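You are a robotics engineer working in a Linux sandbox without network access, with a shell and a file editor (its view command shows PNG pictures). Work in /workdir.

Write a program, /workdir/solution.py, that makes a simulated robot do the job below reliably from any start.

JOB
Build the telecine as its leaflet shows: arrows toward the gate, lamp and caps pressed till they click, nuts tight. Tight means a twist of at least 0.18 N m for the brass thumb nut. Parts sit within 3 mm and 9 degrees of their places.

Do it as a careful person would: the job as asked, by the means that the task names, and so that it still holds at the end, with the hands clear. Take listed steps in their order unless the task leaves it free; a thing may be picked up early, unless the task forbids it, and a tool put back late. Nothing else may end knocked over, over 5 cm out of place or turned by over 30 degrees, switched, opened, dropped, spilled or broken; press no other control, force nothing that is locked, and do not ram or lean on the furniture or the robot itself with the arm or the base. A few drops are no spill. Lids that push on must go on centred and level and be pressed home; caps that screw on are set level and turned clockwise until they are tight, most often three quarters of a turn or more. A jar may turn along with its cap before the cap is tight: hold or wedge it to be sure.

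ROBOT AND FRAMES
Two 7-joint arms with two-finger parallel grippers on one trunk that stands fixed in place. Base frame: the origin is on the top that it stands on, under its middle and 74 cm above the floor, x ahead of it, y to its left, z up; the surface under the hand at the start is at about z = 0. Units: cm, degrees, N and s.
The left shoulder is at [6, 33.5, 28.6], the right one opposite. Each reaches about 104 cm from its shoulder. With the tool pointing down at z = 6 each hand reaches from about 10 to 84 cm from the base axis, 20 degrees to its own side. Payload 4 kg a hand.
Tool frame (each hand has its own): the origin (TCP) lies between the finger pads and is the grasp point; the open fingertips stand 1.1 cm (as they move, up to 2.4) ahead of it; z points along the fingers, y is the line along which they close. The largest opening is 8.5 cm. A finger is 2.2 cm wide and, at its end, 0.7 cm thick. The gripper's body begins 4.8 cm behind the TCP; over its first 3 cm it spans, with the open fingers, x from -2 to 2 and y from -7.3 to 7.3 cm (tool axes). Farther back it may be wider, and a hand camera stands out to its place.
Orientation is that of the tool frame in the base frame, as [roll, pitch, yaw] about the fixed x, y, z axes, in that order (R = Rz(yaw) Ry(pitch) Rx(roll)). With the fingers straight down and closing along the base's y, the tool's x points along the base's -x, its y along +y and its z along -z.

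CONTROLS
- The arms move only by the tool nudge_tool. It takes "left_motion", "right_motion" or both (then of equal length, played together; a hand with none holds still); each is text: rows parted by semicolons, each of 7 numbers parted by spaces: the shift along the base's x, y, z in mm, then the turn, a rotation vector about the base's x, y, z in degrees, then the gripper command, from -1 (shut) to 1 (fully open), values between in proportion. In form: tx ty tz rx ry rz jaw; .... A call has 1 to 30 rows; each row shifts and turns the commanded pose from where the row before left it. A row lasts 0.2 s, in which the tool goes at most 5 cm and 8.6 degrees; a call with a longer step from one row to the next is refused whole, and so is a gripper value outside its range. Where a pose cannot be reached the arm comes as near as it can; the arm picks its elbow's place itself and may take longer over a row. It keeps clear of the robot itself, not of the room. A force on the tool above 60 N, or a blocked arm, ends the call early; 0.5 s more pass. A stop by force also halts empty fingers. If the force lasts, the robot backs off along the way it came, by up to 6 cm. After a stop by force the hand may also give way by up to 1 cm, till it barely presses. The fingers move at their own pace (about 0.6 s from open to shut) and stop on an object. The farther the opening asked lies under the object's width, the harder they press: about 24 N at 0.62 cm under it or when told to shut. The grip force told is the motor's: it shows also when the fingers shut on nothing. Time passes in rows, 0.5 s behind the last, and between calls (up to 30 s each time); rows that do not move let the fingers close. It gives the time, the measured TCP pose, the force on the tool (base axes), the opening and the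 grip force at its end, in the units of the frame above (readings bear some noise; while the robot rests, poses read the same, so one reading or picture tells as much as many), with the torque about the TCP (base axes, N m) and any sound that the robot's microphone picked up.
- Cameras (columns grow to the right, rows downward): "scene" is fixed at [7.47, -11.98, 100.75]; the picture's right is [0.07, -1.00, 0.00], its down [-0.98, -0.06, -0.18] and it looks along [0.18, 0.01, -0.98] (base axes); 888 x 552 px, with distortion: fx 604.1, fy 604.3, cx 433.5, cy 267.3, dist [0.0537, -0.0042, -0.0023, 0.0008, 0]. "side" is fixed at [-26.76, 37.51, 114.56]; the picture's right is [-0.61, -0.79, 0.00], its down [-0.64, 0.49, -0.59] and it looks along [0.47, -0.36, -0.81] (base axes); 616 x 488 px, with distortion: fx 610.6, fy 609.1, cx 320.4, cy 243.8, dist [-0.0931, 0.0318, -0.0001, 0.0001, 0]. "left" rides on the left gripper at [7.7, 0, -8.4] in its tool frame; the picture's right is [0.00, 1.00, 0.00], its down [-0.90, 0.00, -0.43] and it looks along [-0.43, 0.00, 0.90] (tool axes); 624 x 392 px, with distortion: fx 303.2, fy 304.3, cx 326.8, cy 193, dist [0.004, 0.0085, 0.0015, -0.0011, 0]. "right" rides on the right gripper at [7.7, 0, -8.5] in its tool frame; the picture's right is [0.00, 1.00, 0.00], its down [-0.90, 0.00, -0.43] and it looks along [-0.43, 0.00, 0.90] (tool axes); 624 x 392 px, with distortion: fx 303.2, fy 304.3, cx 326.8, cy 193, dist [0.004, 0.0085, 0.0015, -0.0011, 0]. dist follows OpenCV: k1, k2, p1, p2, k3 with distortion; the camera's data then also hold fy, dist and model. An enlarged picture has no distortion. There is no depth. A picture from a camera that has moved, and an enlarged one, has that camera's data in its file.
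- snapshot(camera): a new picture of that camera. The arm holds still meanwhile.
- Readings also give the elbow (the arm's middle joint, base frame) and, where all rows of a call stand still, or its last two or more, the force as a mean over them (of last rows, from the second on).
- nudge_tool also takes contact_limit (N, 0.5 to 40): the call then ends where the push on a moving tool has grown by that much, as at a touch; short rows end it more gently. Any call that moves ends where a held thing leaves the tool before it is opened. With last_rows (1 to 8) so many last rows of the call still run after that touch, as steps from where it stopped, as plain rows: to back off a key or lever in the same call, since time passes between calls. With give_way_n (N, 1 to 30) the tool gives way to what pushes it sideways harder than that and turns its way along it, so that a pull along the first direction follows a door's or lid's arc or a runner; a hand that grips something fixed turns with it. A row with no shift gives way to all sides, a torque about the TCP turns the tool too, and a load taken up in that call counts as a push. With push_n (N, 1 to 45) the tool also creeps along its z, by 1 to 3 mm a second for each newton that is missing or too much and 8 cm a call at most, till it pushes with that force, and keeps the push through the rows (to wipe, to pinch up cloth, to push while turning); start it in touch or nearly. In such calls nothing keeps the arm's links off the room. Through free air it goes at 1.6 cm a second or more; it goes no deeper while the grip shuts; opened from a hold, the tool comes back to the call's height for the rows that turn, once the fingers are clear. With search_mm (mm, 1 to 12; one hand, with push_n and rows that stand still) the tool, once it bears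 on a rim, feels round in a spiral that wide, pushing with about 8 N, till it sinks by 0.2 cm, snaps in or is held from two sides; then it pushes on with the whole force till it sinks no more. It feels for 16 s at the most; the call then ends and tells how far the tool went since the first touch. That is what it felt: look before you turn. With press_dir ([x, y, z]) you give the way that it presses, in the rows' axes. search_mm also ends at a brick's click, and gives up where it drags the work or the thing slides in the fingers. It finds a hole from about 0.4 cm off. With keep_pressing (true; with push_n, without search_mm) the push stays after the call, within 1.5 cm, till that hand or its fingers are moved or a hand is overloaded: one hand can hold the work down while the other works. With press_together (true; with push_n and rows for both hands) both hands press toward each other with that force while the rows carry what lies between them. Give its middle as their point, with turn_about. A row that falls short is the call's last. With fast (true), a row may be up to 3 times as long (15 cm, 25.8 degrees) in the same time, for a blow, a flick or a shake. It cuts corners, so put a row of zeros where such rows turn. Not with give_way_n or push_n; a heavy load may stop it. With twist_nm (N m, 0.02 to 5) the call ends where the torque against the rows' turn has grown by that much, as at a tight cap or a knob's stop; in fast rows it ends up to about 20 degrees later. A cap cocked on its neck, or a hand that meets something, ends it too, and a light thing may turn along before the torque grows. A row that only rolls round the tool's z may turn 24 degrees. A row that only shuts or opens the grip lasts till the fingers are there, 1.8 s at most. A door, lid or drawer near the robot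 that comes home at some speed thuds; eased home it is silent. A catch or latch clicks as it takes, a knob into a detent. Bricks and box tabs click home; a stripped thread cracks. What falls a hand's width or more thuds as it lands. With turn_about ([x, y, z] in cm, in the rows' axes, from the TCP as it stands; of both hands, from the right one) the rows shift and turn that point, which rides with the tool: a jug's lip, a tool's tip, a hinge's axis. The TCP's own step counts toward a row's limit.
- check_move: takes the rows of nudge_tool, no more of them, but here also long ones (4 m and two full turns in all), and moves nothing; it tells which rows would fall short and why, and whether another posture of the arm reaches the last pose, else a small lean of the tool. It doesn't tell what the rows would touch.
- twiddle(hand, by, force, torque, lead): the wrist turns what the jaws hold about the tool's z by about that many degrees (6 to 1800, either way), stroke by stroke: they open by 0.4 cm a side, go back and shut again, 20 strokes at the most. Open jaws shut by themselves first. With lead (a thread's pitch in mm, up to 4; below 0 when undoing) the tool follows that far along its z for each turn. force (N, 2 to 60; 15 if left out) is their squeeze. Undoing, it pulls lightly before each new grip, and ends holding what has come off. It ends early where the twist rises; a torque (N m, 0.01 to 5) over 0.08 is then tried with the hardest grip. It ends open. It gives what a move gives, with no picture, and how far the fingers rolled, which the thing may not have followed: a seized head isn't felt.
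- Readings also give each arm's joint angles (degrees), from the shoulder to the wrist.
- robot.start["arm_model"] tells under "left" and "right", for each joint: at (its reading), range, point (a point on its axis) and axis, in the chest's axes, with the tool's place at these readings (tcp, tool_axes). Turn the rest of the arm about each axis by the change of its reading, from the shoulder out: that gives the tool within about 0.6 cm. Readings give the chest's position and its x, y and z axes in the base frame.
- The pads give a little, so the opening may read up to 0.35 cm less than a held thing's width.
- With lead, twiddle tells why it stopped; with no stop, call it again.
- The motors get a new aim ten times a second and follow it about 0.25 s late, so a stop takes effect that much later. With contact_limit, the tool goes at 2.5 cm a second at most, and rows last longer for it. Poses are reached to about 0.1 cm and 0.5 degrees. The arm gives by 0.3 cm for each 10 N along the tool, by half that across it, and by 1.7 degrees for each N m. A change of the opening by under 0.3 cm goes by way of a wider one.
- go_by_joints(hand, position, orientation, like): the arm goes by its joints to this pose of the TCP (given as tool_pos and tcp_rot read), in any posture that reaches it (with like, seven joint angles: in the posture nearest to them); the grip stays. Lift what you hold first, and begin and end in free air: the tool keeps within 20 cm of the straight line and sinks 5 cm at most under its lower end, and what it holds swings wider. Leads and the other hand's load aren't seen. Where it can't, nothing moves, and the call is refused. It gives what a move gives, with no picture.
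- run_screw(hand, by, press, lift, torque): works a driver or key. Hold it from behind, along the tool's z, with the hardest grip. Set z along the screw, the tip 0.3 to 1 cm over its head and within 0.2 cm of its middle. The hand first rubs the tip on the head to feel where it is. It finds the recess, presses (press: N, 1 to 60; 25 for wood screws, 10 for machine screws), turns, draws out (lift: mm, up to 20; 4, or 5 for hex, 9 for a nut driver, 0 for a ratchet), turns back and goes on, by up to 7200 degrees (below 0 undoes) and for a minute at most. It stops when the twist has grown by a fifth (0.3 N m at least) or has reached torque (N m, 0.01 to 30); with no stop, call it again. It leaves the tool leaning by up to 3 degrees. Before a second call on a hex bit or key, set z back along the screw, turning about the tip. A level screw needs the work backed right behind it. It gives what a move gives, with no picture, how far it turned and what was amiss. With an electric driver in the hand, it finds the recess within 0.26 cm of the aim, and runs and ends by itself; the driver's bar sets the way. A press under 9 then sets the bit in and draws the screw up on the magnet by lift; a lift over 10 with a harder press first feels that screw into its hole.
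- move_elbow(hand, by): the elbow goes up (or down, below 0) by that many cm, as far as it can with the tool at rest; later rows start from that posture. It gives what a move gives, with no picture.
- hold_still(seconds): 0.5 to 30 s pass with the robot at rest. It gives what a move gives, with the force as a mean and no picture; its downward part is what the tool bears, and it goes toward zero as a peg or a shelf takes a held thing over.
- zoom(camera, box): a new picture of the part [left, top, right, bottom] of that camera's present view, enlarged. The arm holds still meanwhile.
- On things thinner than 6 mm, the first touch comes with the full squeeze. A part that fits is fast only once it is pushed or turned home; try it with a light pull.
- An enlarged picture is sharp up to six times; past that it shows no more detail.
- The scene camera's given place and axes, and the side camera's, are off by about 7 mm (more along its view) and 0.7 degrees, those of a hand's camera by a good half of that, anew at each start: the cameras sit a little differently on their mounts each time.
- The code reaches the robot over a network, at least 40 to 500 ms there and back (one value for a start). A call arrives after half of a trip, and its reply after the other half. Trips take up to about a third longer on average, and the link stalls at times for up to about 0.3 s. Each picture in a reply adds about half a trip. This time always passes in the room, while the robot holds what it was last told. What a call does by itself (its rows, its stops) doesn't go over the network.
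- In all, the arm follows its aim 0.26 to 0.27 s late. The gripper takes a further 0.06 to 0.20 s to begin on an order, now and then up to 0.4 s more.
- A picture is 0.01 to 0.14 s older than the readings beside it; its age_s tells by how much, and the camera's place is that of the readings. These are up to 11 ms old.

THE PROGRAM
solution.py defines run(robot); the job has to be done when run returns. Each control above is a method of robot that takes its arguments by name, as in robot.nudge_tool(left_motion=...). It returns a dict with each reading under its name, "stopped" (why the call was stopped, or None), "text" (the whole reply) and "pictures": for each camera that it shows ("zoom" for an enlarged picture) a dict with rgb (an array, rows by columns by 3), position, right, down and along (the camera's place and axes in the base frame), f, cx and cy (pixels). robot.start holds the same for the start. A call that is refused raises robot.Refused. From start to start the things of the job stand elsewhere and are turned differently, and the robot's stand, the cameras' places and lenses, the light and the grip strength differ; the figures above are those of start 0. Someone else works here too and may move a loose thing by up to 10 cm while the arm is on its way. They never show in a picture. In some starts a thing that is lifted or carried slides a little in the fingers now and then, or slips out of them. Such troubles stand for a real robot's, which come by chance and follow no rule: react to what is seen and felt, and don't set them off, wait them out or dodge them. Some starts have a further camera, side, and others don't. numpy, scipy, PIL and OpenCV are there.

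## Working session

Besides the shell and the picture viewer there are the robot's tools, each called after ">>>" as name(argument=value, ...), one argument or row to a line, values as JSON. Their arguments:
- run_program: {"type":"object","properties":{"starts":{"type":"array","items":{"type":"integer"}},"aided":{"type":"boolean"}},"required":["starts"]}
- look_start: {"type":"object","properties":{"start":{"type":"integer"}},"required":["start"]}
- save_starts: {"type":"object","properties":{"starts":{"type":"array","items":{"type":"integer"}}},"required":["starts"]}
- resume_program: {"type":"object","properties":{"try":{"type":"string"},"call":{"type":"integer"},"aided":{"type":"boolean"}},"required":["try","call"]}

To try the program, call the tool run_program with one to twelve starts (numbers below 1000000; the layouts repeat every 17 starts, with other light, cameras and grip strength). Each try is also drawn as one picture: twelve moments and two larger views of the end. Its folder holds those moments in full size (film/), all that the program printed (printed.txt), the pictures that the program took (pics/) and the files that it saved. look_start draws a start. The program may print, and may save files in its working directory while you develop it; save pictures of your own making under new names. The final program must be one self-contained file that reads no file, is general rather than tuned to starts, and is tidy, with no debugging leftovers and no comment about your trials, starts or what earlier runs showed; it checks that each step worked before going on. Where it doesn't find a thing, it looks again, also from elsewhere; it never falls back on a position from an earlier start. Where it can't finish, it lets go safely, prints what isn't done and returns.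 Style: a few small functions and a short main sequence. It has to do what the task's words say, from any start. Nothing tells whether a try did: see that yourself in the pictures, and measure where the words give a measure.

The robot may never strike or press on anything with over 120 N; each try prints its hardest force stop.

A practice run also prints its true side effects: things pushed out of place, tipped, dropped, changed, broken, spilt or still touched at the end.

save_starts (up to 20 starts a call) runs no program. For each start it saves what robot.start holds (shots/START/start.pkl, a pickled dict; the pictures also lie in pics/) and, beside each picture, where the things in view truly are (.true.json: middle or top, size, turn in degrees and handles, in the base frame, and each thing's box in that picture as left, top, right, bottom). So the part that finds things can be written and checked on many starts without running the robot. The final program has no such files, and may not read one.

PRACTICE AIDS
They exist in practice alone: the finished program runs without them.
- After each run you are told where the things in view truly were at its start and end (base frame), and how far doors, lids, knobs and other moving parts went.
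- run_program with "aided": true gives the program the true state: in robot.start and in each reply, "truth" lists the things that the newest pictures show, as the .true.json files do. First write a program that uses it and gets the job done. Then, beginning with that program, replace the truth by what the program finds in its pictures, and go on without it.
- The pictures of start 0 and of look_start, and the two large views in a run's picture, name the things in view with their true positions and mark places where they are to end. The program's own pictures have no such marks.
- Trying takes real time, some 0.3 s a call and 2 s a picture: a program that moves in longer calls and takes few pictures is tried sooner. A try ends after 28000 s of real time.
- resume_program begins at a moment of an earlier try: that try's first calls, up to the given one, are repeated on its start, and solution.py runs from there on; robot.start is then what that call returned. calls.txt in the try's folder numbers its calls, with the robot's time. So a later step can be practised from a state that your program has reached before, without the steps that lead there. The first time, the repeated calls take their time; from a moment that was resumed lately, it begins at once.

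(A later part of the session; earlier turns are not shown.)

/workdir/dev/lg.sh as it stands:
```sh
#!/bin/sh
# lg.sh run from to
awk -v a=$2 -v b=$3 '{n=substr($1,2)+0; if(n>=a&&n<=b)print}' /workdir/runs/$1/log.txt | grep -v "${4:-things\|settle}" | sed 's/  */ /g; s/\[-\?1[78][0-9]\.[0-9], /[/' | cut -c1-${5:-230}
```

>>> run_program(
  starts=[119,120,121,122,126,127,128,130,131,132,133,134],
  aided=true,
)

```text
start 119: the program ran to its end; ended at 1335 s after 552 calls; force stops 0; side effects: none; picture: runs/020_start119/film.png
truly, at the start (base frame, cm): telecine base middle [31.5, -13.0, 4.1], turned -90.0 degrees; white guide roller middle [30.8, 21.0, 1.2], turned -135.0 degrees; orange cleaning roller middle [45.6, -26.5, 1.2], turned -94.0 degrees; steel sprocket middle [46.9, 2.3, 1.2], turned -160.0 degrees; white guide roller middle [17.2, -1.5, 1.2], turned 52.0 degrees; orange cleaning roller middle [17.0, -33.9, 1.2], turned 113.0 degrees; steel sprocket middle [24.9, 8.4, 1.2], turned -80.0 degrees; red film gate middle [31.0, 8.7, 2.0], turned 158.0 degrees; green lens block middle [49.0, -19.1, 1.6], turned 53.0 degrees; black roller cap middle [20.2, -14.8, 0.8], turned 121.0 degrees; brass thumb nut middle [40.7, 5.9, 0.7], turned -91.0 degrees; black roller cap middle [17.9, -26.8, 0.8], turned 2.0 degrees; brass thumb nut middle [49.5, 7.9, 0.7], turned -132.0 degrees; blue lamp block middle [38.2, -40.8, 1.6], turned 63.0 degrees; black trackball ring middle [42.0, 29.5, 0.9], turned 90.0 degrees; white trackball ring middle [33.0, 29.5, 0.9], turned 90.0 degrees
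truly, at the end (base frame, cm): telecine base middle [31.5, -13.0, 4.1], turned -90.0 degrees; white guide roller middle [26.0, -24.2, 5.7], turned 179.0 degrees; orange cleaning roller middle [35.7, -3.3, 5.7], turned -59.0 degrees; steel sprocket middle [29.7, -6.8, 5.7], turned -180.0 degrees; white guide roller middle [26.1, -1.8, 5.7], turned 42.0 degrees; orange cleaning roller middle [35.7, -22.7, 5.7], turned 32.0 degrees; steel sprocket middle [29.7, -19.3, 5.7], turned -90.0 degrees; red film gate middle [31.5, -13.0, 6.2], turned 90.0 degrees; green lens block middle [27.0, -13.0, 5.8], turned -90.0 degrees; black roller cap middle [35.7, -3.3, 7.8], turned 140.0 degrees; brass thumb nut middle [29.7, -19.3, 7.6], turned -135.0 degrees; black roller cap middle [35.7, -22.7, 7.9], turned 26.0 degrees; brass thumb nut middle [29.7, -6.7, 7.6], turned -157.0 degrees; blue lamp block middle [35.9, -13.0, 5.8], turned -90.0 degrees; tripod pan bar middle [23.1, -81.2, 37.6], turned to 0.0 degrees (shut -30.0, open 30.0); grading console case middle [31.5, 51.0, 2.3], turned -90.0 degrees
truly, parts that move: tripod pan bar turns from -30 (shut) to 30 (open) degrees: 0 at the start, 0 to 0 on the way, 0 at the end
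[552] The telecine is built.
[552] END t 1335.2 wall 2141 cpu 55

start 120: the program ran to its end; ended at 1403 s after 667 calls; force stops 0; side effects: none; picture: runs/020_start120/film.png
truly, at the start (base frame, cm): telecine base middle [30.5, -9.0, 4.1], turned -4.0 degrees; white guide roller middle [2.2, 13.3, 1.2], turned 91.0 degrees; orange cleaning roller middle [38.8, -30.5, 1.2], turned 118.0 degrees; steel sprocket middle [41.4, 24.0, 1.2], turned -121.0 degrees; white guide roller middle [51.7, 28.0, 1.2], turned -140.0 degrees; orange cleaning roller middle [28.1, 10.8, 1.2], turned -50.0 degrees; steel sprocket middle [23.7, 3.7, 1.2], turned 162.0 degrees; red film gate middle [41.4, 17.0, 2.0], turned -68.0 degrees; green lens block middle [42.8, -23.7, 1.6], turned 167.0 degrees; black roller cap middle [22.0, -37.2, 0.8], turned -83.0 degrees; brass thumb nut middle [17.8, 4.5, 0.7], turned 137.0 degrees; black roller cap middle [2.6, -12.7, 0.8], turned -147.0 degrees; brass thumb nut middle [37.4, 4.7, 0.7], turned -132.0 degrees; blue lamp block middle [30.4, -23.2, 1.6], turned 138.0 degrees; telecine leaflet middle [62.4, 2.0, 13.3], turned -96.0 degrees; black trackball ring middle [42.0, 39.5, 0.9], turned 90.0 degrees
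truly, at the end (base frame, cm): telecine base middle [30.5, -9.0, 4.1], turned -4.0 degrees; white guide roller middle [19.0, -13.6, 5.7], turned 49.0 degrees; orange cleaning roller middle [40.4, -5.4, 5.7], turned 161.0 degrees; steel sprocket middle [36.6, -11.2, 5.7], turned 177.0 degrees; white guide roller middle [41.3, -15.1, 5.7], turned -178.0 degrees; orange cleaning roller middle [21.1, -4.1, 5.7], turned -22.0 degrees; steel sprocket middle [24.1, -10.3, 5.7], turned 86.0 degrees; red film gate middle [30.4, -9.0, 6.2], turned -4.0 degrees; green lens block middle [30.2, -13.3, 5.8], turned -4.0 degrees; black roller cap middle [40.4, -5.4, 7.8], turned -34.0 degrees; brass thumb nut middle [36.6, -11.2, 7.6], turned 126.0 degrees; black roller cap middle [21.1, -4.1, 7.8], turned -117.0 degrees; brass thumb nut middle [24.1, -10.4, 7.6], turned 172.0 degrees; blue lamp block middle [30.8, -4.6, 5.8], turned -4.0 degrees; tripod pan bar middle [23.1, -71.1, 37.6], turned to 0.0 degrees (shut -30.0, open 30.0); white trackball ring middle [33.0, 39.5, 0.9], turned 90.0 degrees
truly, parts that move: tripod pan bar turns from -30 (shut) to 30 (open) degrees: 0 at the start, 0 to 0 on the way, 0 at the end
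[235] Setback: the red film gate has slipped out.
[260] Setback: the red film gate has slipped out.
[667] The telecine is built.
[667] END t 1402.5 wall 2244 cpu 71

start 121: the program ran to its end; ended at 1218 s after 546 calls; force stops 0; side effects: none; picture: runs/020_start121/film.png
truly, at the start (base frame, cm): telecine base middle [31.0, -17.5, 4.1], turned -90.0 degrees; white guide roller middle [34.2, 22.0, 1.2], turned -76.0 degrees; orange cleaning roller middle [18.7, -39.3, 1.2], turned 176.0 degrees; steel sprocket middle [37.6, 0.3, 1.2], turned 116.0 degrees; white guide roller middle [31.7, 6.4, 1.2], turned -77.0 degrees; orange cleaning roller middle [37.4, -41.3, 1.2], turned -170.0 degrees; steel sprocket middle [15.4, 0.8, 1.2], turned -122.0 degrees; red film gate middle [29.3, 15.4, 2.0], turned -41.0 degrees; green lens block middle [42.8, -39.7, 1.6], turned -107.0 degrees; black roller cap middle [16.5, -24.3, 0.8], turned -38.0 degrees; brass thumb nut middle [13.3, -8.8, 0.7], turned -110.0 degrees; black roller cap middle [17.4, -15.4, 0.8], turned 11.0 degrees; brass thumb nut middle [39.4, 11.8, 0.7], turned -66.0 degrees; blue lamp block middle [18.2, -30.4, 1.6], turned -87.0 degrees; telecine leaflet middle [61.0, -17.3, 13.3], turned -81.0 degrees; black trackball ring middle [42.0, 29.5, 0.9], turned 90.0 degrees
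truly, at the end (base frame, cm): telecine base middle [31.0, -17.5, 4.1], turned -90.0 degrees; white guide roller middle [25.5, -28.7, 5.7], turned -122.0 degrees; orange cleaning roller middle [35.2, -7.9, 5.7], turned -95.0 degrees; steel sprocket middle [29.3, -11.2, 5.7], turned 90.0 degrees; white guide roller middle [25.7, -6.4, 5.7], turned -78.0 degrees; orange cleaning roller middle [35.2, -27.3, 5.7], turned -141.0 degrees; steel sprocket middle [29.2, -23.8, 5.7], turned 179.0 degrees; red film gate middle [31.0, -17.5, 6.2], turned -90.0 degrees; green lens block middle [26.6, -17.5, 5.8], turned -90.0 degrees; black roller cap middle [35.2, -27.3, 7.8], turned -19.0 degrees; brass thumb nut middle [29.2, -11.2, 7.6], turned -157.0 degrees; black roller cap middle [35.3, -7.9, 7.8], turned 32.0 degrees; brass thumb nut middle [29.2, -23.8, 7.6], turned -116.0 degrees; blue lamp block middle [35.4, -17.6, 5.8], turned -90.0 degrees; tripod pan bar middle [23.1, -81.1, 37.6], turned to 0.0 degrees (shut -30.0, open 30.0); grading console case middle [31.5, 51.0, 2.3], turned -90.0 degrees
truly, parts that move: tripod pan bar turns from -30 (shut) to 30 (open) degrees: 0 at the start, 0 to 0 on the way, 0 at the end; tripod pan base turns from -90 (shut) to 90 (open) degrees: 0 at the start, 0 to 0 on the way, 0 at the end
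[153] Setback: the fingers missed the brass thumb nut.
[546] The telecine is built.
[546] END t 1218.3 wall 1957 cpu 50

start 122: the program ran to its end; ended at 1208 s after 637 calls; force stops 0; side effects: tripod tilt was changed; picture: runs/020_start122/film.png
truly, at the start (base frame, cm): telecine base middle [36.1, -16.6, 4.1], turned 89.0 degrees; white guide roller middle [24.6, 19.6, 1.2], turned -130.0 degrees; orange cleaning roller middle [24.5, -43.8, 1.2], turned 43.0 degrees; steel sprocket middle [20.4, 6.4, 1.2], turned 15.0 degrees; white guide roller middle [14.3, 15.6, 1.2], turned -48.0 degrees; orange cleaning roller middle [17.5, -21.1, 1.2], turned -5.0 degrees; steel sprocket middle [19.0, 1.0, 1.2], turned -100.0 degrees; red film gate middle [48.2, -2.7, 2.0], turned 108.0 degrees; green lens block middle [18.8, -46.7, 1.6], turned -5.0 degrees; black roller cap middle [35.3, -33.2, 0.8], turned 8.0 degrees; brass thumb nut middle [11.9, -9.6, 0.7], turned 52.0 degrees; black roller cap middle [20.8, -29.0, 0.8], turned 45.0 degrees; brass thumb nut middle [48.2, 10.8, 0.7], turned -137.0 degrees; blue lamp block middle [5.9, -43.5, 1.6], turned -174.0 degrees; telecine leaflet middle [62.9, -13.6, 13.3], turned -91.0 degrees; black trackball ring middle [42.0, 29.5, 0.9], turned 90.0 degrees
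truly, at the end (base frame, cm): telecine base middle [36.1, -16.6, 4.1], turned 89.0 degrees; white guide roller middle [41.8, -5.5, 5.7], turned -163.0 degrees; orange cleaning roller middle [31.7, -26.2, 5.7], turned 58.0 degrees; steel sprocket middle [37.8, -23.0, 5.7], turned -91.0 degrees; white guide roller middle [41.3, -27.9, 5.7], turned -110.0 degrees; orange cleaning roller middle [32.2, -6.8, 5.7], turned 11.0 degrees; steel sprocket middle [38.0, -10.3, 5.7], turned 179.0 degrees; red film gate middle [36.1, -16.7, 6.2], turned 89.0 degrees; green lens block middle [40.5, -16.8, 5.8], turned 89.0 degrees; black roller cap middle [31.7, -26.2, 7.8], turned 20.0 degrees; brass thumb nut middle [37.8, -22.9, 7.6], turned -15.0 degrees; black roller cap middle [32.2, -6.8, 7.8], turned 66.0 degrees; brass thumb nut middle [38.1, -10.3, 7.6], turned -150.0 degrees; blue lamp block middle [31.7, -16.5, 5.8], turned 89.0 degrees; tripod pan bar middle [24.2, -80.7, 36.5], turned to 14.8 degrees (shut -30.0, open 30.0); grading console case middle [31.5, 51.0, 2.3], turned -90.0 degrees
truly, parts that move: tripod pan bar turns from -30 (shut) to 30 (open) degrees: 0 at the start, 0 to 14.8 on the way, 14.8 at the end
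[338] Setback: the right hand does not reach down there.
[417] Setback: the fingers missed the orange cleaning roller.
[637] The telecine is built.
[637] END t 1207.5 wall 2057 cpu 67

start 126: the program ran to its end; ended at 1260 s after 606 calls; force stops 0; side effects: none; picture: runs/020_start126/film.png
truly, at the start (base frame, cm): telecine base middle [24.4, -15.4, 4.1], turned -13.0 degrees; white guide roller middle [19.2, 3.5, 1.2], turned -131.0 degrees; orange cleaning roller middle [19.2, -31.0, 1.2], turned 105.0 degrees; steel sprocket middle [7.9, 13.5, 1.2], turned 4.0 degrees; white guide roller middle [16.4, 8.7, 1.2], turned 117.0 degrees; orange cleaning roller middle [45.9, -23.0, 1.2], turned 30.0 degrees; steel sprocket middle [21.8, 21.4, 1.2], turned 114.0 degrees; red film gate middle [33.9, 2.2, 2.0], turned 160.0 degrees; green lens block middle [29.5, -29.7, 1.6], turned -37.0 degrees; black roller cap middle [24.6, 5.4, 0.8], turned -81.0 degrees; brass thumb nut middle [43.5, 16.0, 0.7], turned 9.0 degrees; black roller cap middle [47.4, -6.7, 0.8], turned -74.0 degrees; brass thumb nut middle [33.1, 12.2, 0.7], turned 120.0 degrees; blue lamp block middle [40.3, -34.9, 1.6], turned -79.0 degrees; black trackball ring middle [42.0, 39.5, 0.9], turned 90.0 degrees; white trackball ring middle [33.0, 39.5, 0.9], turned 90.0 degrees
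truly, at the end (base frame, cm): telecine base middle [24.4, -15.4, 4.1], turned -13.0 degrees; white guide roller middle [12.3, -18.2, 5.7], turned -144.0 degrees; orange cleaning roller middle [15.9, -9.2, 5.7], turned 54.0 degrees; steel sprocket middle [30.2, -18.5, 5.7], turned -103.0 degrees; white guide roller middle [34.2, -23.1, 5.7], turned 64.0 degrees; orange cleaning roller middle [34.8, -13.4, 5.7], turned 54.0 degrees; steel sprocket middle [17.9, -15.7, 5.7], turned 163.0 degrees; red film gate middle [24.4, -15.4, 6.2], turned 168.0 degrees; green lens block middle [23.5, -19.6, 5.8], turned -13.0 degrees; black roller cap middle [34.8, -13.4, 7.8], turned -107.0 degrees; brass thumb nut middle [30.2, -18.5, 7.6], turned -47.0 degrees; black roller cap middle [15.9, -9.1, 7.8], turned -55.0 degrees; brass thumb nut middle [17.9, -15.7, 7.6], turned 61.0 degrees; blue lamp block middle [25.4, -11.1, 5.8], turned -13.0 degrees; tripod pan bar middle [23.1, -71.2, 37.6], turned to 0.0 degrees (shut -30.0, open 30.0); tripod pan base middle [25.0, -75.0, 32.0], turned to 0.0 degrees (shut -90.0, open 90.0)
truly, parts that move: tripod pan bar turns from -30 (shut) to 30 (open) degrees: 0 at the start, 0 to 0 on the way, 0 at the end; tripod pan base turns from -90 (shut) to 90 (open) degrees: 0 at the start, 0 to 0 on the way, 0 at the end
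[269] Setback: the fingers missed the green lens block.
[606] The telecine is built.
[606] END t 1259.4 wall 2086 cpu 55

start 127: the program ran to its end; ended at 1362 s after 725 calls; force stops 0; side effects: none; picture: runs/020_start127/film.png
truly, at the start (base frame, cm): telecine base middle [15.9, -3.8, 4.1], turned -90.0 degrees; white guide roller middle [34.5, 11.4, 1.2], turned 136.0 degrees; orange cleaning roller middle [27.9, -20.0, 1.2], turned 78.0 degrees; steel sprocket middle [28.9, 32.2, 1.2], turned -52.0 degrees; white guide roller middle [35.7, 1.2, 1.2], turned -119.0 degrees; orange cleaning roller middle [25.0, -34.0, 1.2], turned -86.0 degrees; steel sprocket middle [17.7, 19.7, 1.2], turned 164.0 degrees; red film gate middle [33.7, 21.0, 2.0], turned -166.0 degrees; green lens block middle [45.4, -28.2, 1.6], turned -116.0 degrees; black roller cap middle [34.7, -4.9, 0.8], turned -122.0 degrees; brass thumb nut middle [29.0, -8.7, 0.7], turned -174.0 degrees; black roller cap middle [43.0, -0.1, 0.8], turned -135.0 degrees; brass thumb nut middle [49.0, 17.9, 0.7], turned 130.0 degrees; blue lamp block middle [38.0, -13.3, 1.6], turned -108.0 degrees; grading console leaflet middle [62.8, 61.0, 13.3], turned -90.0 degrees; black trackball ring middle [42.0, 39.5, 0.9], turned 90.0 degrees
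truly, at the end (base frame, cm): telecine base middle [15.9, -3.8, 4.1], turned -90.0 degrees; white guide roller middle [10.5, -15.0, 5.7], turned 82.0 degrees; orange cleaning roller middle [20.1, 5.9, 5.7], turned 112.0 degrees; steel sprocket middle [14.1, -10.1, 5.7], turned -90.0 degrees; white guide roller middle [10.5, 7.4, 5.7], turned -132.0 degrees; orange cleaning roller middle [20.1, -13.5, 5.7], turned -114.0 degrees; steel sprocket middle [14.1, 2.5, 5.7], turned -180.0 degrees; red film gate middle [15.9, -3.8, 6.2], turned -90.0 degrees; green lens block middle [11.5, -3.7, 5.8], turned -90.0 degrees; black roller cap middle [20.1, 5.9, 7.8], turned -138.0 degrees; brass thumb nut middle [14.1, 2.5, 7.6], turned -175.0 degrees; black roller cap middle [20.1, -13.5, 7.8], turned 179.0 degrees; brass thumb nut middle [14.1, -10.1, 7.6], turned 70.0 degrees; blue lamp block middle [20.3, -3.8, 5.8], turned -90.0 degrees; white trackball ring middle [33.0, 39.5, 0.9], turned 90.0 degrees
truly, parts that move: tripod pan bar turns from -30 (shut) to 30 (open) degrees: 0 at the start, 0 to 0 on the way, 0 at the end
[80] Setback: the steel sprocket has slipped out.
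[106] Setback: the steel sprocket has slipped out.
[332] Setback: the red film gate has slipped out.
[589] Setback: the fingers missed the black roller cap.
[651] Setback: the white guide roller has slipped out.
[725] The telecine is built.
[725] END t 1361.6 wall 2229 cpu 64

start 128: the program ran to its end; ended at 1340 s after 815 calls; force stops 0; side effects: none; picture: runs/020_start128/film.png
truly, at the start (base frame, cm): telecine base middle [18.8, -0.6, 4.1], turned -83.0 degrees; white guide roller middle [46.2, 15.0, 1.2], turned 104.0 degrees; orange cleaning roller middle [13.9, -23.5, 1.2], turned -170.0 degrees; steel sprocket middle [37.8, 4.7, 1.2], turned 155.0 degrees; white guide roller middle [44.2, 5.8, 1.2], turned 97.0 degrees; orange cleaning roller middle [32.8, -9.4, 1.2], turned -5.0 degrees; steel sprocket middle [22.1, 18.2, 1.2], turned -156.0 degrees; red film gate middle [32.6, 15.1, 2.0], turned -28.0 degrees; green lens block middle [39.4, -10.4, 1.6], turned -16.0 degrees; black roller cap middle [36.4, -20.3, 0.8], turned -166.0 degrees; brass thumb nut middle [39.1, 17.2, 0.7], turned -75.0 degrees; black roller cap middle [30.9, -33.4, 0.8], turned -141.0 degrees; brass thumb nut middle [31.9, 9.9, 0.7], turned -75.0 degrees; blue lamp block middle [32.7, -2.8, 1.6], turned 28.0 degrees; telecine leaflet middle [61.1, -1.9, 13.3], turned -92.0 degrees; black trackball ring middle [42.0, 39.5, 0.9], turned 90.0 degrees
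truly, at the end (base frame, cm): telecine base middle [18.8, -0.6, 4.1], turned -83.0 degrees; white guide roller middle [14.8, -12.4, 5.7], turned 41.0 degrees; orange cleaning roller middle [24.1, -9.7, 5.7], turned -157.0 degrees; steel sprocket middle [17.8, -7.1, 5.7], turned -173.0 degrees; white guide roller middle [12.0, 9.9, 5.7], turned -150.0 degrees; orange cleaning roller middle [21.7, 9.6, 5.7], turned 34.0 degrees; steel sprocket middle [16.2, 5.5, 5.7], turned -83.0 degrees; red film gate middle [18.8, -0.6, 6.2], turned -83.0 degrees; green lens block middle [14.3, -1.1, 5.8], turned -83.0 degrees; black roller cap middle [24.1, -9.7, 7.8], turned 104.0 degrees; brass thumb nut middle [17.8, -7.1, 7.6], turned -163.0 degrees; black roller cap middle [21.7, 9.5, 7.8], turned -63.0 degrees; brass thumb nut middle [16.2, 5.4, 7.6], turned 152.0 degrees; blue lamp block middle [23.1, -0.1, 5.8], turned -83.0 degrees; tripod pan bar middle [23.1, -71.1, 37.6], turned to 0.0 degrees (shut -30.0, open 30.0); tripod pan base middle [25.0, -75.0, 32.0], turned to 0.0 degrees (shut -90.0, open 90.0)
truly, parts that move: tripod pan bar turns from -30 (shut) to 30 (open) degrees: 0 at the start, 0 to 0 on the way, 0 at the end; tripod pan base turns from -90 (shut) to 90 (open) degrees: 0 at the start, 0 to 0 on the way, 0 at the end
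[98] Setback: the brass thumb nut has slipped out.
[193] Setback: the fingers missed the brass thumb nut.
[303] Setback: the red film gate has slipped out.
[448] Setback: the orange cleaning roller has slipped out.
[591] Setback: the black roller cap has shifted in the fingers.
[642] Setback: the black roller cap is not fast.
[815] The telecine is built.
[815] END t 1340.1 wall 2245 cpu 96

start 130: the program ran to its end; ended at 1221 s after 617 calls; force stops 0; side effects: none; picture: runs/020_start130/film.png
truly, at the start (base frame, cm): telecine base middle [31.5, -3.0, 4.1], turned -90.0 degrees; white guide roller middle [12.2, 2.4, 1.2], turned -158.0 degrees; orange cleaning roller middle [46.0, -2.0, 1.2], turned 118.0 degrees; steel sprocket middle [45.9, 21.6, 1.2], turned -118.0 degrees; white guide roller middle [16.7, 18.5, 1.2], turned 179.0 degrees; orange cleaning roller middle [14.5, -3.8, 1.2], turned 102.0 degrees; steel sprocket middle [25.1, 29.2, 1.2], turned -53.0 degrees; red film gate middle [34.5, 25.0, 2.0], turned 144.0 degrees; green lens block middle [17.7, -29.5, 1.6], turned 79.0 degrees; black roller cap middle [23.9, -23.3, 0.8], turned -61.0 degrees; brass thumb nut middle [29.1, 22.6, 0.7], turned 84.0 degrees; black roller cap middle [28.3, -22.2, 0.8], turned 16.0 degrees; brass thumb nut middle [41.9, 31.1, 0.7], turned -46.0 degrees; blue lamp block middle [15.1, -11.4, 1.6], turned 145.0 degrees; telecine leaflet middle [62.0, 2.1, 13.3], turned -96.0 degrees; white trackball ring middle [33.0, 39.5, 0.9], turned 90.0 degrees
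truly, at the end (base frame, cm): telecine base middle [31.5, -3.0, 4.1], turned -90.0 degrees; white guide roller middle [26.1, -14.2, 5.7], turned 167.0 degrees; orange cleaning roller middle [35.6, 6.8, 5.7], turned 107.0 degrees; steel sprocket middle [29.6, -9.3, 5.7], turned -179.0 degrees; white guide roller middle [26.0, 8.2, 5.7], turned 168.0 degrees; orange cleaning roller middle [35.7, -12.7, 5.7], turned 117.0 degrees; steel sprocket middle [29.6, 3.3, 5.7], turned -90.0 degrees; red film gate middle [31.5, -3.0, 6.2], turned 90.0 degrees; green lens block middle [27.0, -3.0, 5.8], turned -90.0 degrees; black roller cap middle [35.7, -12.7, 7.9], turned -39.0 degrees; brass thumb nut middle [29.7, -9.3, 7.6], turned 23.0 degrees; black roller cap middle [35.6, 6.7, 7.8], turned 50.0 degrees; brass thumb nut middle [29.6, 3.3, 7.6], turned -126.0 degrees; blue lamp block middle [35.9, -3.0, 5.8], turned -90.0 degrees; tripod pan bar middle [23.1, -71.2, 37.6], turned to 0.0 degrees (shut -30.0, open 30.0); white trackball ring middle [33.0, 39.5, 0.9], turned 90.0 degrees
truly, parts that move: tripod pan bar turns from -30 (shut) to 30 (open) degrees: 0 at the start, 0 to 0 on the way, 0 at the end
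[575] Setback: the white guide roller has slipped out.
[617] The telecine is built.
[617] END t 1220.7 wall 2059 cpu 53

start 131: the program ran to its end; ended at 1144 s after 641 calls; force stops 0; side effects: none; picture: runs/020_start131/film.png
truly, at the start (base frame, cm): telecine base middle [19.2, -55.5, 4.1], turned -21.0 degrees; white guide roller middle [38.2, -36.3, 1.2], turned 88.0 degrees; orange cleaning roller middle [21.8, -86.2, 1.2], turned -138.0 degrees; steel sprocket middle [29.8, -29.3, 1.2], turned -33.0 degrees; white guide roller middle [21.3, -33.5, 1.2], turned 11.0 degrees; orange cleaning roller middle [43.0, -82.7, 1.2], turned -12.0 degrees; steel sprocket middle [41.3, -43.5, 1.2], turned -118.0 degrees; red film gate middle [31.4, -38.6, 2.0], turned 105.0 degrees; green lens block middle [42.1, -54.1, 1.6], turned -176.0 degrees; black roller cap middle [36.9, -82.8, 0.8], turned -113.0 degrees; brass thumb nut middle [27.2, -34.6, 0.7], turned 9.0 degrees; black roller cap middle [44.8, -72.7, 0.8], turned -139.0 degrees; brass thumb nut middle [38.8, -28.0, 0.7], turned 121.0 degrees; blue lamp block middle [29.2, -89.8, 1.6], turned 109.0 degrees; grading console leaflet middle [62.9, 1.0, 13.3], turned -90.0 degrees; grading console case middle [31.5, 1.0, 2.3], turned -90.0 degrees
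truly, at the end (base frame, cm): telecine base middle [19.2, -55.5, 4.1], turned -21.0 degrees; white guide roller middle [6.8, -56.7, 5.7], turned 28.0 degrees; orange cleaning roller middle [29.8, -55.0, 5.7], turned -99.0 degrees; steel sprocket middle [24.5, -59.4, 5.7], turned -111.0 degrees; white guide roller middle [27.8, -64.5, 5.7], turned -48.0 degrees; orange cleaning roller middle [11.7, -48.1, 5.7], turned 87.0 degrees; steel sprocket middle [12.7, -55.0, 5.7], turned -105.0 degrees; red film gate middle [19.2, -55.5, 6.2], turned 159.0 degrees; green lens block middle [17.7, -59.6, 5.8], turned -21.0 degrees; black roller cap middle [29.8, -55.0, 7.8], turned -106.0 degrees; brass thumb nut middle [12.7, -55.0, 7.6], turned -91.0 degrees; black roller cap middle [11.6, -48.2, 7.8], turned -67.0 degrees; brass thumb nut middle [24.5, -59.4, 7.6], turned 46.0 degrees; blue lamp block middle [20.8, -51.4, 5.8], turned -21.0 degrees
[69] Setback: the fingers missed the steel sprocket.
[641] The telecine is built.
[641] END t 1144.0 wall 1948 cpu 52

start 132: the program ran to its end; ended at 1028 s after 542 calls; force stops 0; side effects: none; picture: runs/020_start132/film.png
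truly, at the start (base frame, cm): telecine base middle [31.5, -3.0, 4.1], turned -90.0 degrees; white guide roller middle [29.3, 28.9, 1.2], turned -12.0 degrees; orange cleaning roller middle [11.8, 1.8, 1.2], turned -159.0 degrees; steel sprocket middle [19.5, 16.2, 1.2], turned -178.0 degrees; white guide roller middle [19.1, 22.9, 1.2], turned 91.0 degrees; orange cleaning roller middle [46.1, 3.8, 1.2], turned -2.0 degrees; steel sprocket middle [44.3, 18.2, 1.2], turned -178.0 degrees; red film gate middle [43.3, -7.8, 2.0], turned 96.0 degrees; green lens block middle [46.0, -19.1, 1.6], turned 12.0 degrees; black roller cap middle [34.3, -31.0, 0.8], turned 103.0 degrees; brass thumb nut middle [19.1, 6.5, 0.7], turned -175.0 degrees; black roller cap middle [41.8, -23.7, 0.8], turned -31.0 degrees; brass thumb nut middle [35.9, 15.1, 0.7], turned -129.0 degrees; blue lamp block middle [18.3, -11.7, 1.6], turned -83.0 degrees; telecine leaflet middle [64.5, 3.4, 13.3], turned -92.0 degrees; black trackball ring middle [42.0, 39.5, 0.9], turned 90.0 degrees
truly, at the end (base frame, cm): telecine base middle [31.5, -3.0, 4.1], turned -90.0 degrees; white guide roller middle [26.1, -14.2, 5.7], turned -72.0 degrees; orange cleaning roller middle [35.7, -12.7, 5.7], turned 146.0 degrees; steel sprocket middle [29.7, 3.3, 5.7], turned -180.0 degrees; white guide roller middle [26.0, 8.2, 5.7], turned 80.0 degrees; orange cleaning roller middle [35.6, 6.7, 5.7], turned 14.0 degrees; steel sprocket middle [29.7, -9.3, 5.7], turned -180.0 degrees; red film gate middle [31.4, -3.0, 6.2], turned 90.0 degrees; green lens block middle [27.1, -3.0, 5.8], turned -90.0 degrees; black roller cap middle [35.7, 6.7, 7.9], turned 162.0 degrees; brass thumb nut middle [29.7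, 3.3, 7.6], turned 174.0 degrees; black roller cap middle [35.7, -12.7, 7.8], turned -15.0 degrees; brass thumb nut middle [29.7, -9.3, 7.6], turned 179.0 degrees; blue lamp block middle [35.9, -3.0, 5.8], turned -90.0 degrees; tripod pan bar middle [23.1, -71.1, 37.6], turned to 0.0 degrees (shut -30.0, open 30.0); tripod pan base middle [25.0, -75.0, 32.0], turned to 0.0 degrees (shut -90.0, open 90.0)
truly, parts that move: tripod pan bar turns from -30 (shut) to 30 (open) degrees: 0 at the start, 0 to 0 on the way, 0 at the end; tripod pan base turns from -90 (shut) to 90 (open) degrees: 0 at the start, 0 to 0 on the way, 0 at the end
[542] The telecine is built.
[542] END t 1028.2 wall 1775 cpu 45

start 133: the program ran to its end; ended at 1327 s after 624 calls; force stops 0; side effects: none; picture: runs/020_start133/film.png
truly, at the start (base frame, cm): telecine base middle [25.5, -6.4, 4.1], turned -92.0 degrees; white guide roller middle [10.5, -11.4, 1.2], turned 154.0 degrees; orange cleaning roller middle [37.0, -38.6, 1.2], turned 120.0 degrees; steel sprocket middle [41.1, 5.0, 1.2], turned 157.0 degrees; white guide roller middle [42.9, -3.9, 1.2], turned 93.0 degrees; orange cleaning roller middle [17.0, -34.4, 1.2], turned 173.0 degrees; steel sprocket middle [10.5, 19.0, 1.2], turned -3.0 degrees; red film gate middle [16.8, 15.3, 2.0], turned 36.0 degrees; green lens block middle [39.4, -13.9, 1.6], turned 171.0 degrees; black roller cap middle [29.1, -28.3, 0.8], turned -40.0 degrees; brass thumb nut middle [38.8, 11.7, 0.7], turned 17.0 degrees; black roller cap middle [5.2, -22.4, 0.8], turned 58.0 degrees; brass thumb nut middle [29.3, 26.2, 0.7], turned -124.0 degrees; blue lamp block middle [24.7, -32.9, 1.6], turned -19.0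 degrees; telecine leaflet middle [58.7, -9.4, 13.3], turned -90.0 degrees; black trackball ring middle [37.0, 34.5, 0.9], turned 90.0 degrees
truly, at the end (base frame, cm): telecine base middle [25.5, -6.4, 4.1], turned -92.0 degrees; white guide roller middle [20.4, 4.9, 5.7], turned -174.0 degrees; orange cleaning roller middle [29.5, -16.3, 5.7], turned 169.0 degrees; steel sprocket middle [23.9, -0.1, 5.7], turned 88.0 degrees; white guide roller middle [19.8, -17.5, 5.7], turned 65.0 degrees; orange cleaning roller middle [30.0, 3.1, 5.7], turned -142.0 degrees; steel sprocket middle [23.5, -12.7, 5.7], turned -2.0 degrees; red film gate middle [25.6, -6.5, 6.2], turned 88.0 degrees; green lens block middle [21.1, -6.3, 5.8], turned -91.0 degrees; black roller cap middle [29.5, -16.2, 7.8], turned -13.0 degrees; brass thumb nut middle [23.6, -12.7, 7.6], turned -38.0 degrees; black roller cap middle [30.0, 3.1, 7.8], turned 49.0 degrees; brass thumb nut middle [23.9, -0.1, 7.6], turned 176.0 degrees; blue lamp block middle [29.9, -6.6, 5.8], turned -91.0 degrees; tripod pan bar middle [18.1, -76.2, 37.6], turned to 0.0 degrees (shut -30.0, open 30.0); grading console leaflet middle [57.9, 56.0, 13.3], turned -90.0 degrees
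truly, parts that move: tripod pan bar turns from -30 (shut) to 30 (open) degrees: 0 at the start, 0 to 0 on the way, 0 at the end
[311] Setback: the green lens block has slipped out.
[624] The telecine is built.
[624] END t 1326.5 wall 2094 cpu 53

start 134: the program ran to its end; ended at 1072 s after 608 calls; force stops 0; side effects: none; picture: runs/020_start134/film.png
truly, at the start (base frame, cm): telecine base middle [29.1, -6.1, 4.1], turned 87.0 degrees; white guide roller middle [30.8, 14.3, 1.2], turned -67.0 degrees; orange cleaning roller middle [16.0, -22.1, 1.2], turned 166.0 degrees; steel sprocket middle [44.5, 9.1, 1.2], turned 120.0 degrees; white guide roller middle [45.0, -1.2, 1.2], turned 17.0 degrees; orange cleaning roller middle [13.5, -14.8, 1.2], turned 111.0 degrees; steel sprocket middle [49.8, 23.2, 1.2], turned -7.0 degrees; red film gate middle [12.2, 7.2, 2.0], turned -136.0 degrees; green lens block middle [19.4, -30.2, 1.6], turned 158.0 degrees; black roller cap middle [41.2, -43.5, 0.8], turned 107.0 degrees; brass thumb nut middle [36.1, 14.2, 0.7], turned 50.0 degrees; black roller cap middle [43.0, -15.6, 0.8], turned -86.0 degrees; brass thumb nut middle [7.1, -6.4, 0.7], turned -166.0 degrees; blue lamp block middle [33.7, -36.9, 1.6], turned -156.0 degrees; black trackball ring middle [42.0, 29.5, 0.9], turned 90.0 degrees; white trackball ring middle [33.0, 29.5, 0.9], turned 90.0 degrees
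truly, at the end (base frame, cm): telecine base middle [29.1, -6.1, 4.1], turned 87.0 degrees; white guide roller middle [33.9, -17.5, 5.7], turned -96.0 degrees; orange cleaning roller middle [25.4, 3.9, 5.7], turned -176.0 degrees; steel sprocket middle [30.5, -12.4, 5.7], turned 87.0 degrees; white guide roller middle [35.1, 4.8, 5.7], turned 35.0 degrees; orange cleaning roller middle [24.4, -15.6, 5.7], turned 127.0 degrees; steel sprocket middle [31.2, 0.1, 5.7], turned -92.0 degrees; red film gate middle [29.0, -6.1, 6.2], turned -93.0 degrees; green lens block middle [33.4, -6.3, 5.8], turned 87.0 degrees; black roller cap middle [25.4, 3.8, 7.8], turned 164.0 degrees; brass thumb nut middle [31.2, 0.1, 7.6], turned 14.0 degrees; black roller cap middle [24.4, -15.6, 7.8], turned -69.0 degrees; brass thumb nut middle [30.5, -12.5, 7.6], turned -165.0 degrees; blue lamp block middle [24.7, -5.9, 5.8], turned 87.0 degrees; grading console case middle [31.5, 51.0, 2.3], turned -90.0 degrees
[608] The telecine is built.
[608] END t 1072.3 wall 1819 cpu 46
```

```bash
cd /workdir && grep -n "ROUTE" runs/020_*/log.txt | cut -c1-220; sh dev/lg.sh 020_start122 270 420 "things\|settle\|  fit\|push\|  deck" 200
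```

```text
runs/020_start122/log.txt:315:[329 814]   ROUTE level (1.5, 2, 0) 2 ends [39.5  21.79 11.11] [8.98 4.36 1.21] least [ 8.98  2.15 -0.37]
runs/020_start122/log.txt:323:[335 822]   ROUTE level (1, 1, -2) 2 ends [9.86 4.16 1.35] [9.78 3.15 5.24] least [ 9.78  2.08 -2.32]
[271 729] . l pick_up/move [18.9, -45.63, 3.75] [39.9, 84.4] F [0.5, 1.6, 0.7] w 3.76 0.1 
[272 730] . l pick_up/open [18.93, -45.62, 3.76] [40.0, 84.4] F [-0.5, -0.7, -0.4] w 2.57 41.6 
[275 733] . l pick_up/move [19.44, -41.24, 15.1] [39.9, 84.5] F [1.5, 0.3, -1.3] w 2.57 41.6 
[276 736] . l swing/swing [29.56, -15.83, 15.01] [28.3, 68.7] F [-0.5, 0.9, -1.1] w 2.57 41.8 q[ 50. 33. -1. 101. -41. 38. -89.]
[277 739] . l swing/swing [39.62, 9.4, 14.99] [40.0, 54.8] F [-0.2, 0.0, -1.3] w 2.57 42.0 q[ 9. 37. -1. 102. -38. 67. -40.]
[279 744] . l put_down/move [37.09, 5.94, 4.35] [40.1, 54.8] F [0.1, -0.4, -0.4] w 2.57 41.2 
[281 748] . l let_go/open [37.05, 5.94, 3.67] [40.1, 54.8] F [0.2, 0.9, 0.2] w 3.34 0.0 
[282 748] . l lift/move [37.08, 5.99, 6.09] [39.9, 54.8] F [0.8, -0.3, 0.1] w 3.34 0.1 
[283 750] . l lift/move [39.08, 8.79, 14.98] [39.8, 54.7] F [-0.1, 0.0, -0.9] w 3.34 0.0 
[285 753] . l swing/swing [36.55, 4.96, 15.04] [0.0, 0.2] F [-0.5, -0.6, -0.4] w 3.34 0.1 q[ 42. 25. -0. 106. 0. 49. -43.]
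[287 754] . l close_look/open [36.54, 4.97, 15.03] [0.0, 0.2] F [-1.1, 0.0, 1.1] w 4.94 0.1 
[289 754] SEEN green lens block [36.3 4.9 1.4] -> [36.58 5.03 1.6 ] y-34.9 t0.0 [0. 0. 1.] 25.5 0.97 TRUE ([36.5, 5.1, 1.6], -35.0, 0)
[289 754] PLAN green lens block left [36.58 5.03 3.56] y-124.9 t0.0 -> None
[290 762] . l swing/swing [36.58, 5.02, 14.96] [0.1, -125.0] F [0.5, 0.3, -0.8] w 4.94 0.0 q[ 41. 25. -2. 106. 2. 48. 81.]
[292 763] . l pick_up/open [36.58, 5.02, 14.96] [0.1, -125.0] F [-0.1, -0.5, -0.3] w 3.67 0.0 
[295 768] . l pick_up/move [36.57, 5.08, 3.48] [0.1, -124.9] F [0.6, 0.3, 0.7] w 3.67 0.1 
[296 770] . l pick_up/open [36.57, 5.07, 3.48] [0.1, -124.9] F [0.9, 0.1, 0.2] w 2.63 41.7 
[299 772] . l pick_up/move [36.49, 4.98, 14.97] [0.1, -125.0] F [0.0, -0.8, -0.6] w 2.63 41.9 
[300 779] . l swing/swing [40.48, -16.75, 14.99] [0.2, -1.5] F [0.3, -0.1, -0.1] w 2.63 42.3 q[ 55. 48. 0. 62. -0. 70. -53.]
[305 782] . l insert/move [40.52, -16.75, 9.64] [0.2, -1.5] F [0.1, 0.0, -0.4] w 2.63 42.0 
[308 784] . l insert/move [40.55, -16.81, 8.94] [0.2, -1.5] F [-0.6, 0.3, -0.5] w 2.63 41.5 
[315 792] . l let_go/open [40.5, -16.77, 7.68] [0.2, -1.5] F [-0.4, 0.3, 0.4] w 3.48 0.0 
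[316 792] . l lift/move [40.5, -16.79, 9.73] [0.2, -1.5] F [-0.1, 0.1, 0.8] w 3.48 0.1 
[317 793] . l lift/move [40.53, -16.81, 14.61] [0.2, -1.5] F [-0.4, -1.1, -0.3] w 3.48 0.0 
[319 793] DONE green lens block (0, -4.4, 5.8, 0)
[321 797] . l swing/swing [24.22, 6.76, 45.02] [0.1, 34.8] F [0.1, -0.4, -0.9] w 3.48 0.1 q[ 55. 1. 0. 79. -0. 100. -90.]
[322 803] . l swing/swing [17.95, 62.65, 44.97] [0.2, 157.7] F [-0.2, 0.0, 0.4] w 3.48 0.2 q[-46. 1. 23. 80. -0. 100. -89.]
[323 806] . l swing/swing [24.36, 78.48, 14.95] [0.0, 179.8] F [0.3, -0.2, -0.8] w 3.48 0.0 q[ -68. 33. 0. 91. -0. 56. -111.]
[325 807] . l close_look/open [24.35, 78.48, 14.94] [0.0, 179.8] F [-0.1, 0.3, 0.3] w 4.96 0.0 
[327 807] SEEN blue lamp block [24.42 78.64 1.4 ] -> None TRUE ([5.9, -43.5, 1.6], -174.0, 0)
[328 812] . l swing/swing [29.65, 62.49, 46.01] [0.2, 147.4] F [0.5, -0.6, 0.3] w 4.96 0.0 q[-52. 10. -1. 68. 0. 102. -96.]
[329 814] . l swing/swing [35.02, 46.52, 45.02] [0.1, 115.0] F [0.1, 0.3, -0.4] w 4.96 0.1 q[-31. 1. -6. 79. 0. 100. -90.]
[329 814] ROUTE level (1.5, 2, 0) 2 ends [39.5 21.79 11.11] [8.98 4.36 1.21] least [ 8.98 2.15 -0.37]
[330 819] . r swing/swing [3.1, -45.09, 30.0] [19.9, -150.0] F [-0.7, -0.3, 0.1] w 4.99 0.0 q[-120. -12. 4. 122. -8. 88. -25.]
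[331 822] . r swing/swing [3.12, -45.07, 14.97] [20.2, -150.0] F [-0.3, 0.0, 0.4] w 4.99 0.0 q[-118. 6. 8. 142. -11. 52. -16.]
[333 822] . r close_look/open [3.11, -45.08, 14.99] [20.2, -149.9] F [0.5, -0.2, 0.3] w 4.99 0.1 
[335 822] SEEN blue lamp block [ 5.96 -43.29 1.4 ] -> [ 5.84 -43.57 1.6 ] y6.8 t0.0 [0. 0. 1.] 30.2 0.85 TRUE ([5.9, -43.5, 1.6], -174.0, 0)
[335 822] PLAN blue lamp block right [ 7.11 -43.42 3.56] y6.8 t-50.0 -> [36.5 5. 1.6] y-30.0 t0.0
[335 822] ROUTE level (1, 1, -2) 2 ends [9.86 4.16 1.35] [9.78 3.15 5.24] least [ 9.78 2.08 -2.32]
[336 829] . r swing/swing [7.73, -43.93, 31.03] [33.8, -73.9] F [0.3, -0.8, 0.6] w 4.99 0.1 q[-86. 0. -16. 116. 4. 98. -3.]
[337 833] . r swing/swing [12.35, -42.85, 15.03] [50.0, 6.7] F [-0.9, 0.3, 0.6] w 4.99 0.1 q[-14. 30. 0. 132. 17. 67. 7.]
[338 833] CHECK right hand would fall short: row 4, 5, 6 (row 4: the arm would meet the robot's body; short by 1.4 cm and 0.0 degrees; no clear posture reaches the last pose from here; it does with th
[338 833] PRINT Setback: the right hand does not reach down there.
[340 836] . r swing/swing [8.21, -44.91, 15.0] [19.8, -30.1] F [0.4, 0.2, 0.0] w 4.99 0.1 q[-53. 5. 4. 142. 11. 51. 19.]
[342 837] . r close_look/open [8.22, -44.91, 15.0] [19.8, -30.0] F [-0.3, 0.8, 0.3] w 4.99 0.0 
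[344 837] SEEN blue lamp block [ 5.61 -43.34 1.4 ] -> [ 5.91 -43.56 1.6 ] y5.1 t0.0 [0. 0. 1.] 24.3 0.79 TRUE ([5.9, -43.5, 1.6], -174.0, 0)
[344 837] PLAN blue lamp block right [ 7.13 -43.77 3.53] y-9.9 t-50.0 -> [36.5 5. 1.6] y-15.0 t0.0
[345 843] . r swing/swing [10.26, -44.82, 23.02] [34.9, -19.7] F [-0.8, 0.3, -0.3] w 4.99 0.0 q[-44. 7. -2. 127. 12. 79. 16.]
[346 845] . r swing/swing [12.32, -44.66, 14.97] [50.2, -10.1] F [-0.3, 0.5, 0.4] w 4.99 0.2 q[-28. 32. 0. 127. 15. 70. 7.]
[348 846] . r pick_up/open [12.31, -44.66, 14.97] [50.1, -10.1] F [-0.2, 0.0, 0.7] w 4.28 0.0 
[351 852] . r pick_up/move [7.1, -43.61, 3.61] [50.0, -8.8] F [0.1, 0.9, -0.3] w 4.28 0.1 
[352 853] . r pick_up/open [7.09, -43.6, 3.64] [50.0, -8.8] F [0.1, -0.2, 0.3] w 2.41 41.8 
[355 858] . r pick_up/move [12.28, -44.45, 15.03] [49.9, -8.8] F [0.1, -0.8, -1.2] w 2.41 41.6 
[356 861] . r swing/swing [27.23, -21.33, 15.0] [42.8, -28.0] F [0.6, -0.4, -0.5] w 2.41 41.8 q[ 5. 34. -1. 111. -17. 75. -22.]
[357 864] . r swing/swing [42.04, 1.77, 15.01] [50.1, -29.8] F [-0.2, 0.6, -0.6] w 2.41 42.1 q[ 21. 56. -2. 68. -36. 91. -41.]
[359 869] . r put_down/move [37.56, 4.44, 4.27] [50.0, -29.8] F [0.2, 0.1, 0.1] w 2.41 41.9 
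[361 873] . r let_go/open [37.56, 4.45, 3.52] [50.0, -29.8] F [0.1, 0.2, 0.0] w 3.21 0.2 
[362 874] . r lift/move [37.45, 4.36, 5.95] [49.9, -29.8] F [0.3, 0.6, 0.0] w 3.21 0.1 
[363 875] . r lift/move [41.09, 2.23, 14.85] [49.9, -29.8] F [0.2, 0.4, 0.7] w 3.21 0.0 
[365 878] . r swing/swing [36.52, 5.04, 15.03] [0.0, 15.0] F [0.2, 0.7, -0.1] w 3.21 0.0 q[ 52. 33. 1. 92. -1. 55. -35.]
[367 880] . r close_look/open [36.53, 5.04, 15.03] [0.0, 15.0] F [-0.2, 0.3, -0.8] w 5.01 0.0 
[369 880] SEEN blue lamp block [36.14 5.1 1.4 ] -> [36.43 5.21 1.6 ] y-31.1 t0.0 [0. 0. 1.] 34.0 0.84 TRUE ([36.4, 5.1, 1.6], 150.0, 0)
[369 880] PLAN blue lamp block right [36.43 5.21 3.49] y58.9 t0.0 -> None
[370 883] . r swing/swing [36.4, 5.18, 15.0] [0.0, 58.7] F [0.8, -0.5, 0.4] w 5.01 0.1 q[50. 33. -2. 92. 1. 55. 6.]
[372 884] . r pick_up/open [36.39, 5.19, 14.99] [0.0, 58.7] F [-0.6, -0.3, 0.1] w 4.48 0.0 
[375 890] . r pick_up/move [36.41, 5.21, 3.5] [0.1, 59.8] F [0.5, 0.5, -0.9] w 4.48 0.2 
[376 891] . r pick_up/open [36.4, 5.2, 3.5] [0.1, 59.8] F [0.2, -0.4, 0.2] w 3.39 41.4 
[379 893] . r pick_up/move [36.36, 5.15, 15.08] [0.1, 59.8] F [-0.4, -0.2, -1.1] w 3.39 42.1 
[380 896] . r swing/swing [31.82, -16.61, 14.96] [0.2, -1.5] F [-0.5, -0.1, -0.8] w 3.39 41.8 q[ 32. 14. -0. 125. -0. 42. -33.]
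[385 900] . r insert/move [31.7, -16.48, 9.71] [0.2, -1.4] F [0.0, 0.6, -1.1] w 3.39 41.8 
[388 901] . r insert/move [31.72, -16.48, 8.97] [0.2, -1.5] F [-0.1, -0.1, 0.0] w 3.39 41.5 
[391 906] . r let_go/open [31.77, -16.52, 7.7] [0.2, -1.5] F [0.6, 0.2, 0.7] w 4.23 0.1 
[392 907] . r lift/move [31.67, -16.44, 9.87] [0.1, -1.4] F [-0.1, 0.0, -1.0] w 4.23 0.0 
[393 908] . r lift/move [31.71, -16.5, 14.74] [0.1, -1.5] F [0.4, -0.2, 0.1] w 4.23 0.1 
[396 909] . r swing/swing [31.69, -16.53, 15.0] [0.1, 0.1] F [1.1, 0.3, -0.4] w 4.23 0.1 q[ 32. 13. -1. 125. 0. 42. -32.]
[398 910] . r press_home/open [31.69, -16.53, 14.98] [0.2, 0.1] F [0.0, -0.5, -0.5] w 0.01 30.1 
[399 913] . r press_home/move [31.69, -16.53, 10.56] [0.2, 0.1] F [0.2, -0.4, -0.3] w 0.01 29.9 
[401 916] . r press_home/move [31.72, -16.49, 14.46] [0.1, 0.1] F [-0.7, -1.1, 0.0] w 0.01 30.6 
[402 918] . r press_home/open [31.72, -16.49, 14.45] [0.1, 0.1] F [1.0, -0.2, 0.2] w 4.98 0.0 
[402 918] DONE blue lamp block (0, 4.4, 5.8, 180)
[404 922] . r swing/swing [35.0, -46.5, 45.01] [-0.1, -115.0] F [0.6, 0.4, 0.5] w 4.98 0.1 q[-16. 1. 9. 79. -0. 100. -90.]
[405 928] . l swing/swing [17.44, -21.07, 14.93] [0.1, 14.9] F [0.8, 0.7, -1.0] w 4.96 0.0 q[ 77. 41. -1. 77. 1. 62. -93.]
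[407 928] . l close_look/open [17.49, -21.07, 14.96] [0.2, 15.0] F [0.6, -0.6, 0.2] w 4.96 0.1 
[409 928] SEEN orange cleaning roller [ 17.61 -21.21 1.4 ] -> [ 17.61 -21.19 1.2 ] y9.8 t0.0 [0. 0. 1.] 29.3 0.94 TRUE ([17.5, -21.1, 1.2], -5.0, 0)
[409 928] PLAN orange cleaning roller left [ 17.61 -21.19 2.75] y9.8 t0.0 -> None
[410 931] . l swing/swing [17.61, -21.15, 14.96] [0.2, 9.9] F [0.7, -0.9, 0.3] w 4.96 0.2 q[ 77. 41. -1. 77. 0. 62. -88.]
[412 932] . l pick_up/open [17.6, -21.15, 14.97] [0.2, 10.0] F [0.2, -0.3, 0.5] w 4.96 0.0 
[415 938] . l pick_up/move [17.62, -21.18, 2.75] [0.2, 9.0] F [1.0, 0.3, -0.4] w 4.96 0.1 
[416 939] . l pick_up/open [17.66, -21.17, 2.76] [0.2, 9.0] F [0.0, -0.1, -0.3] w 0.01 30.2 
[417 940] . l pick_up/open [17.66, -21.17, 2.75] [0.2, 9.0] F [0.3, 0.5, 0.4] w 4.89 0.1 
[417 940] PRINT Setback: the fingers missed the orange cleaning roller.
[418 942] . l lift/move [17.81, -21.2, 5.33] [0.2, 9.0] F [-0.4, -1.0, 0.4] w 4.89 0.1 
[419 943] . l lift/move [17.77, -21.29, 15.04] [0.2, 9.0] F [0.2, 1.3, -1.0] w 4.89 0.0 
```

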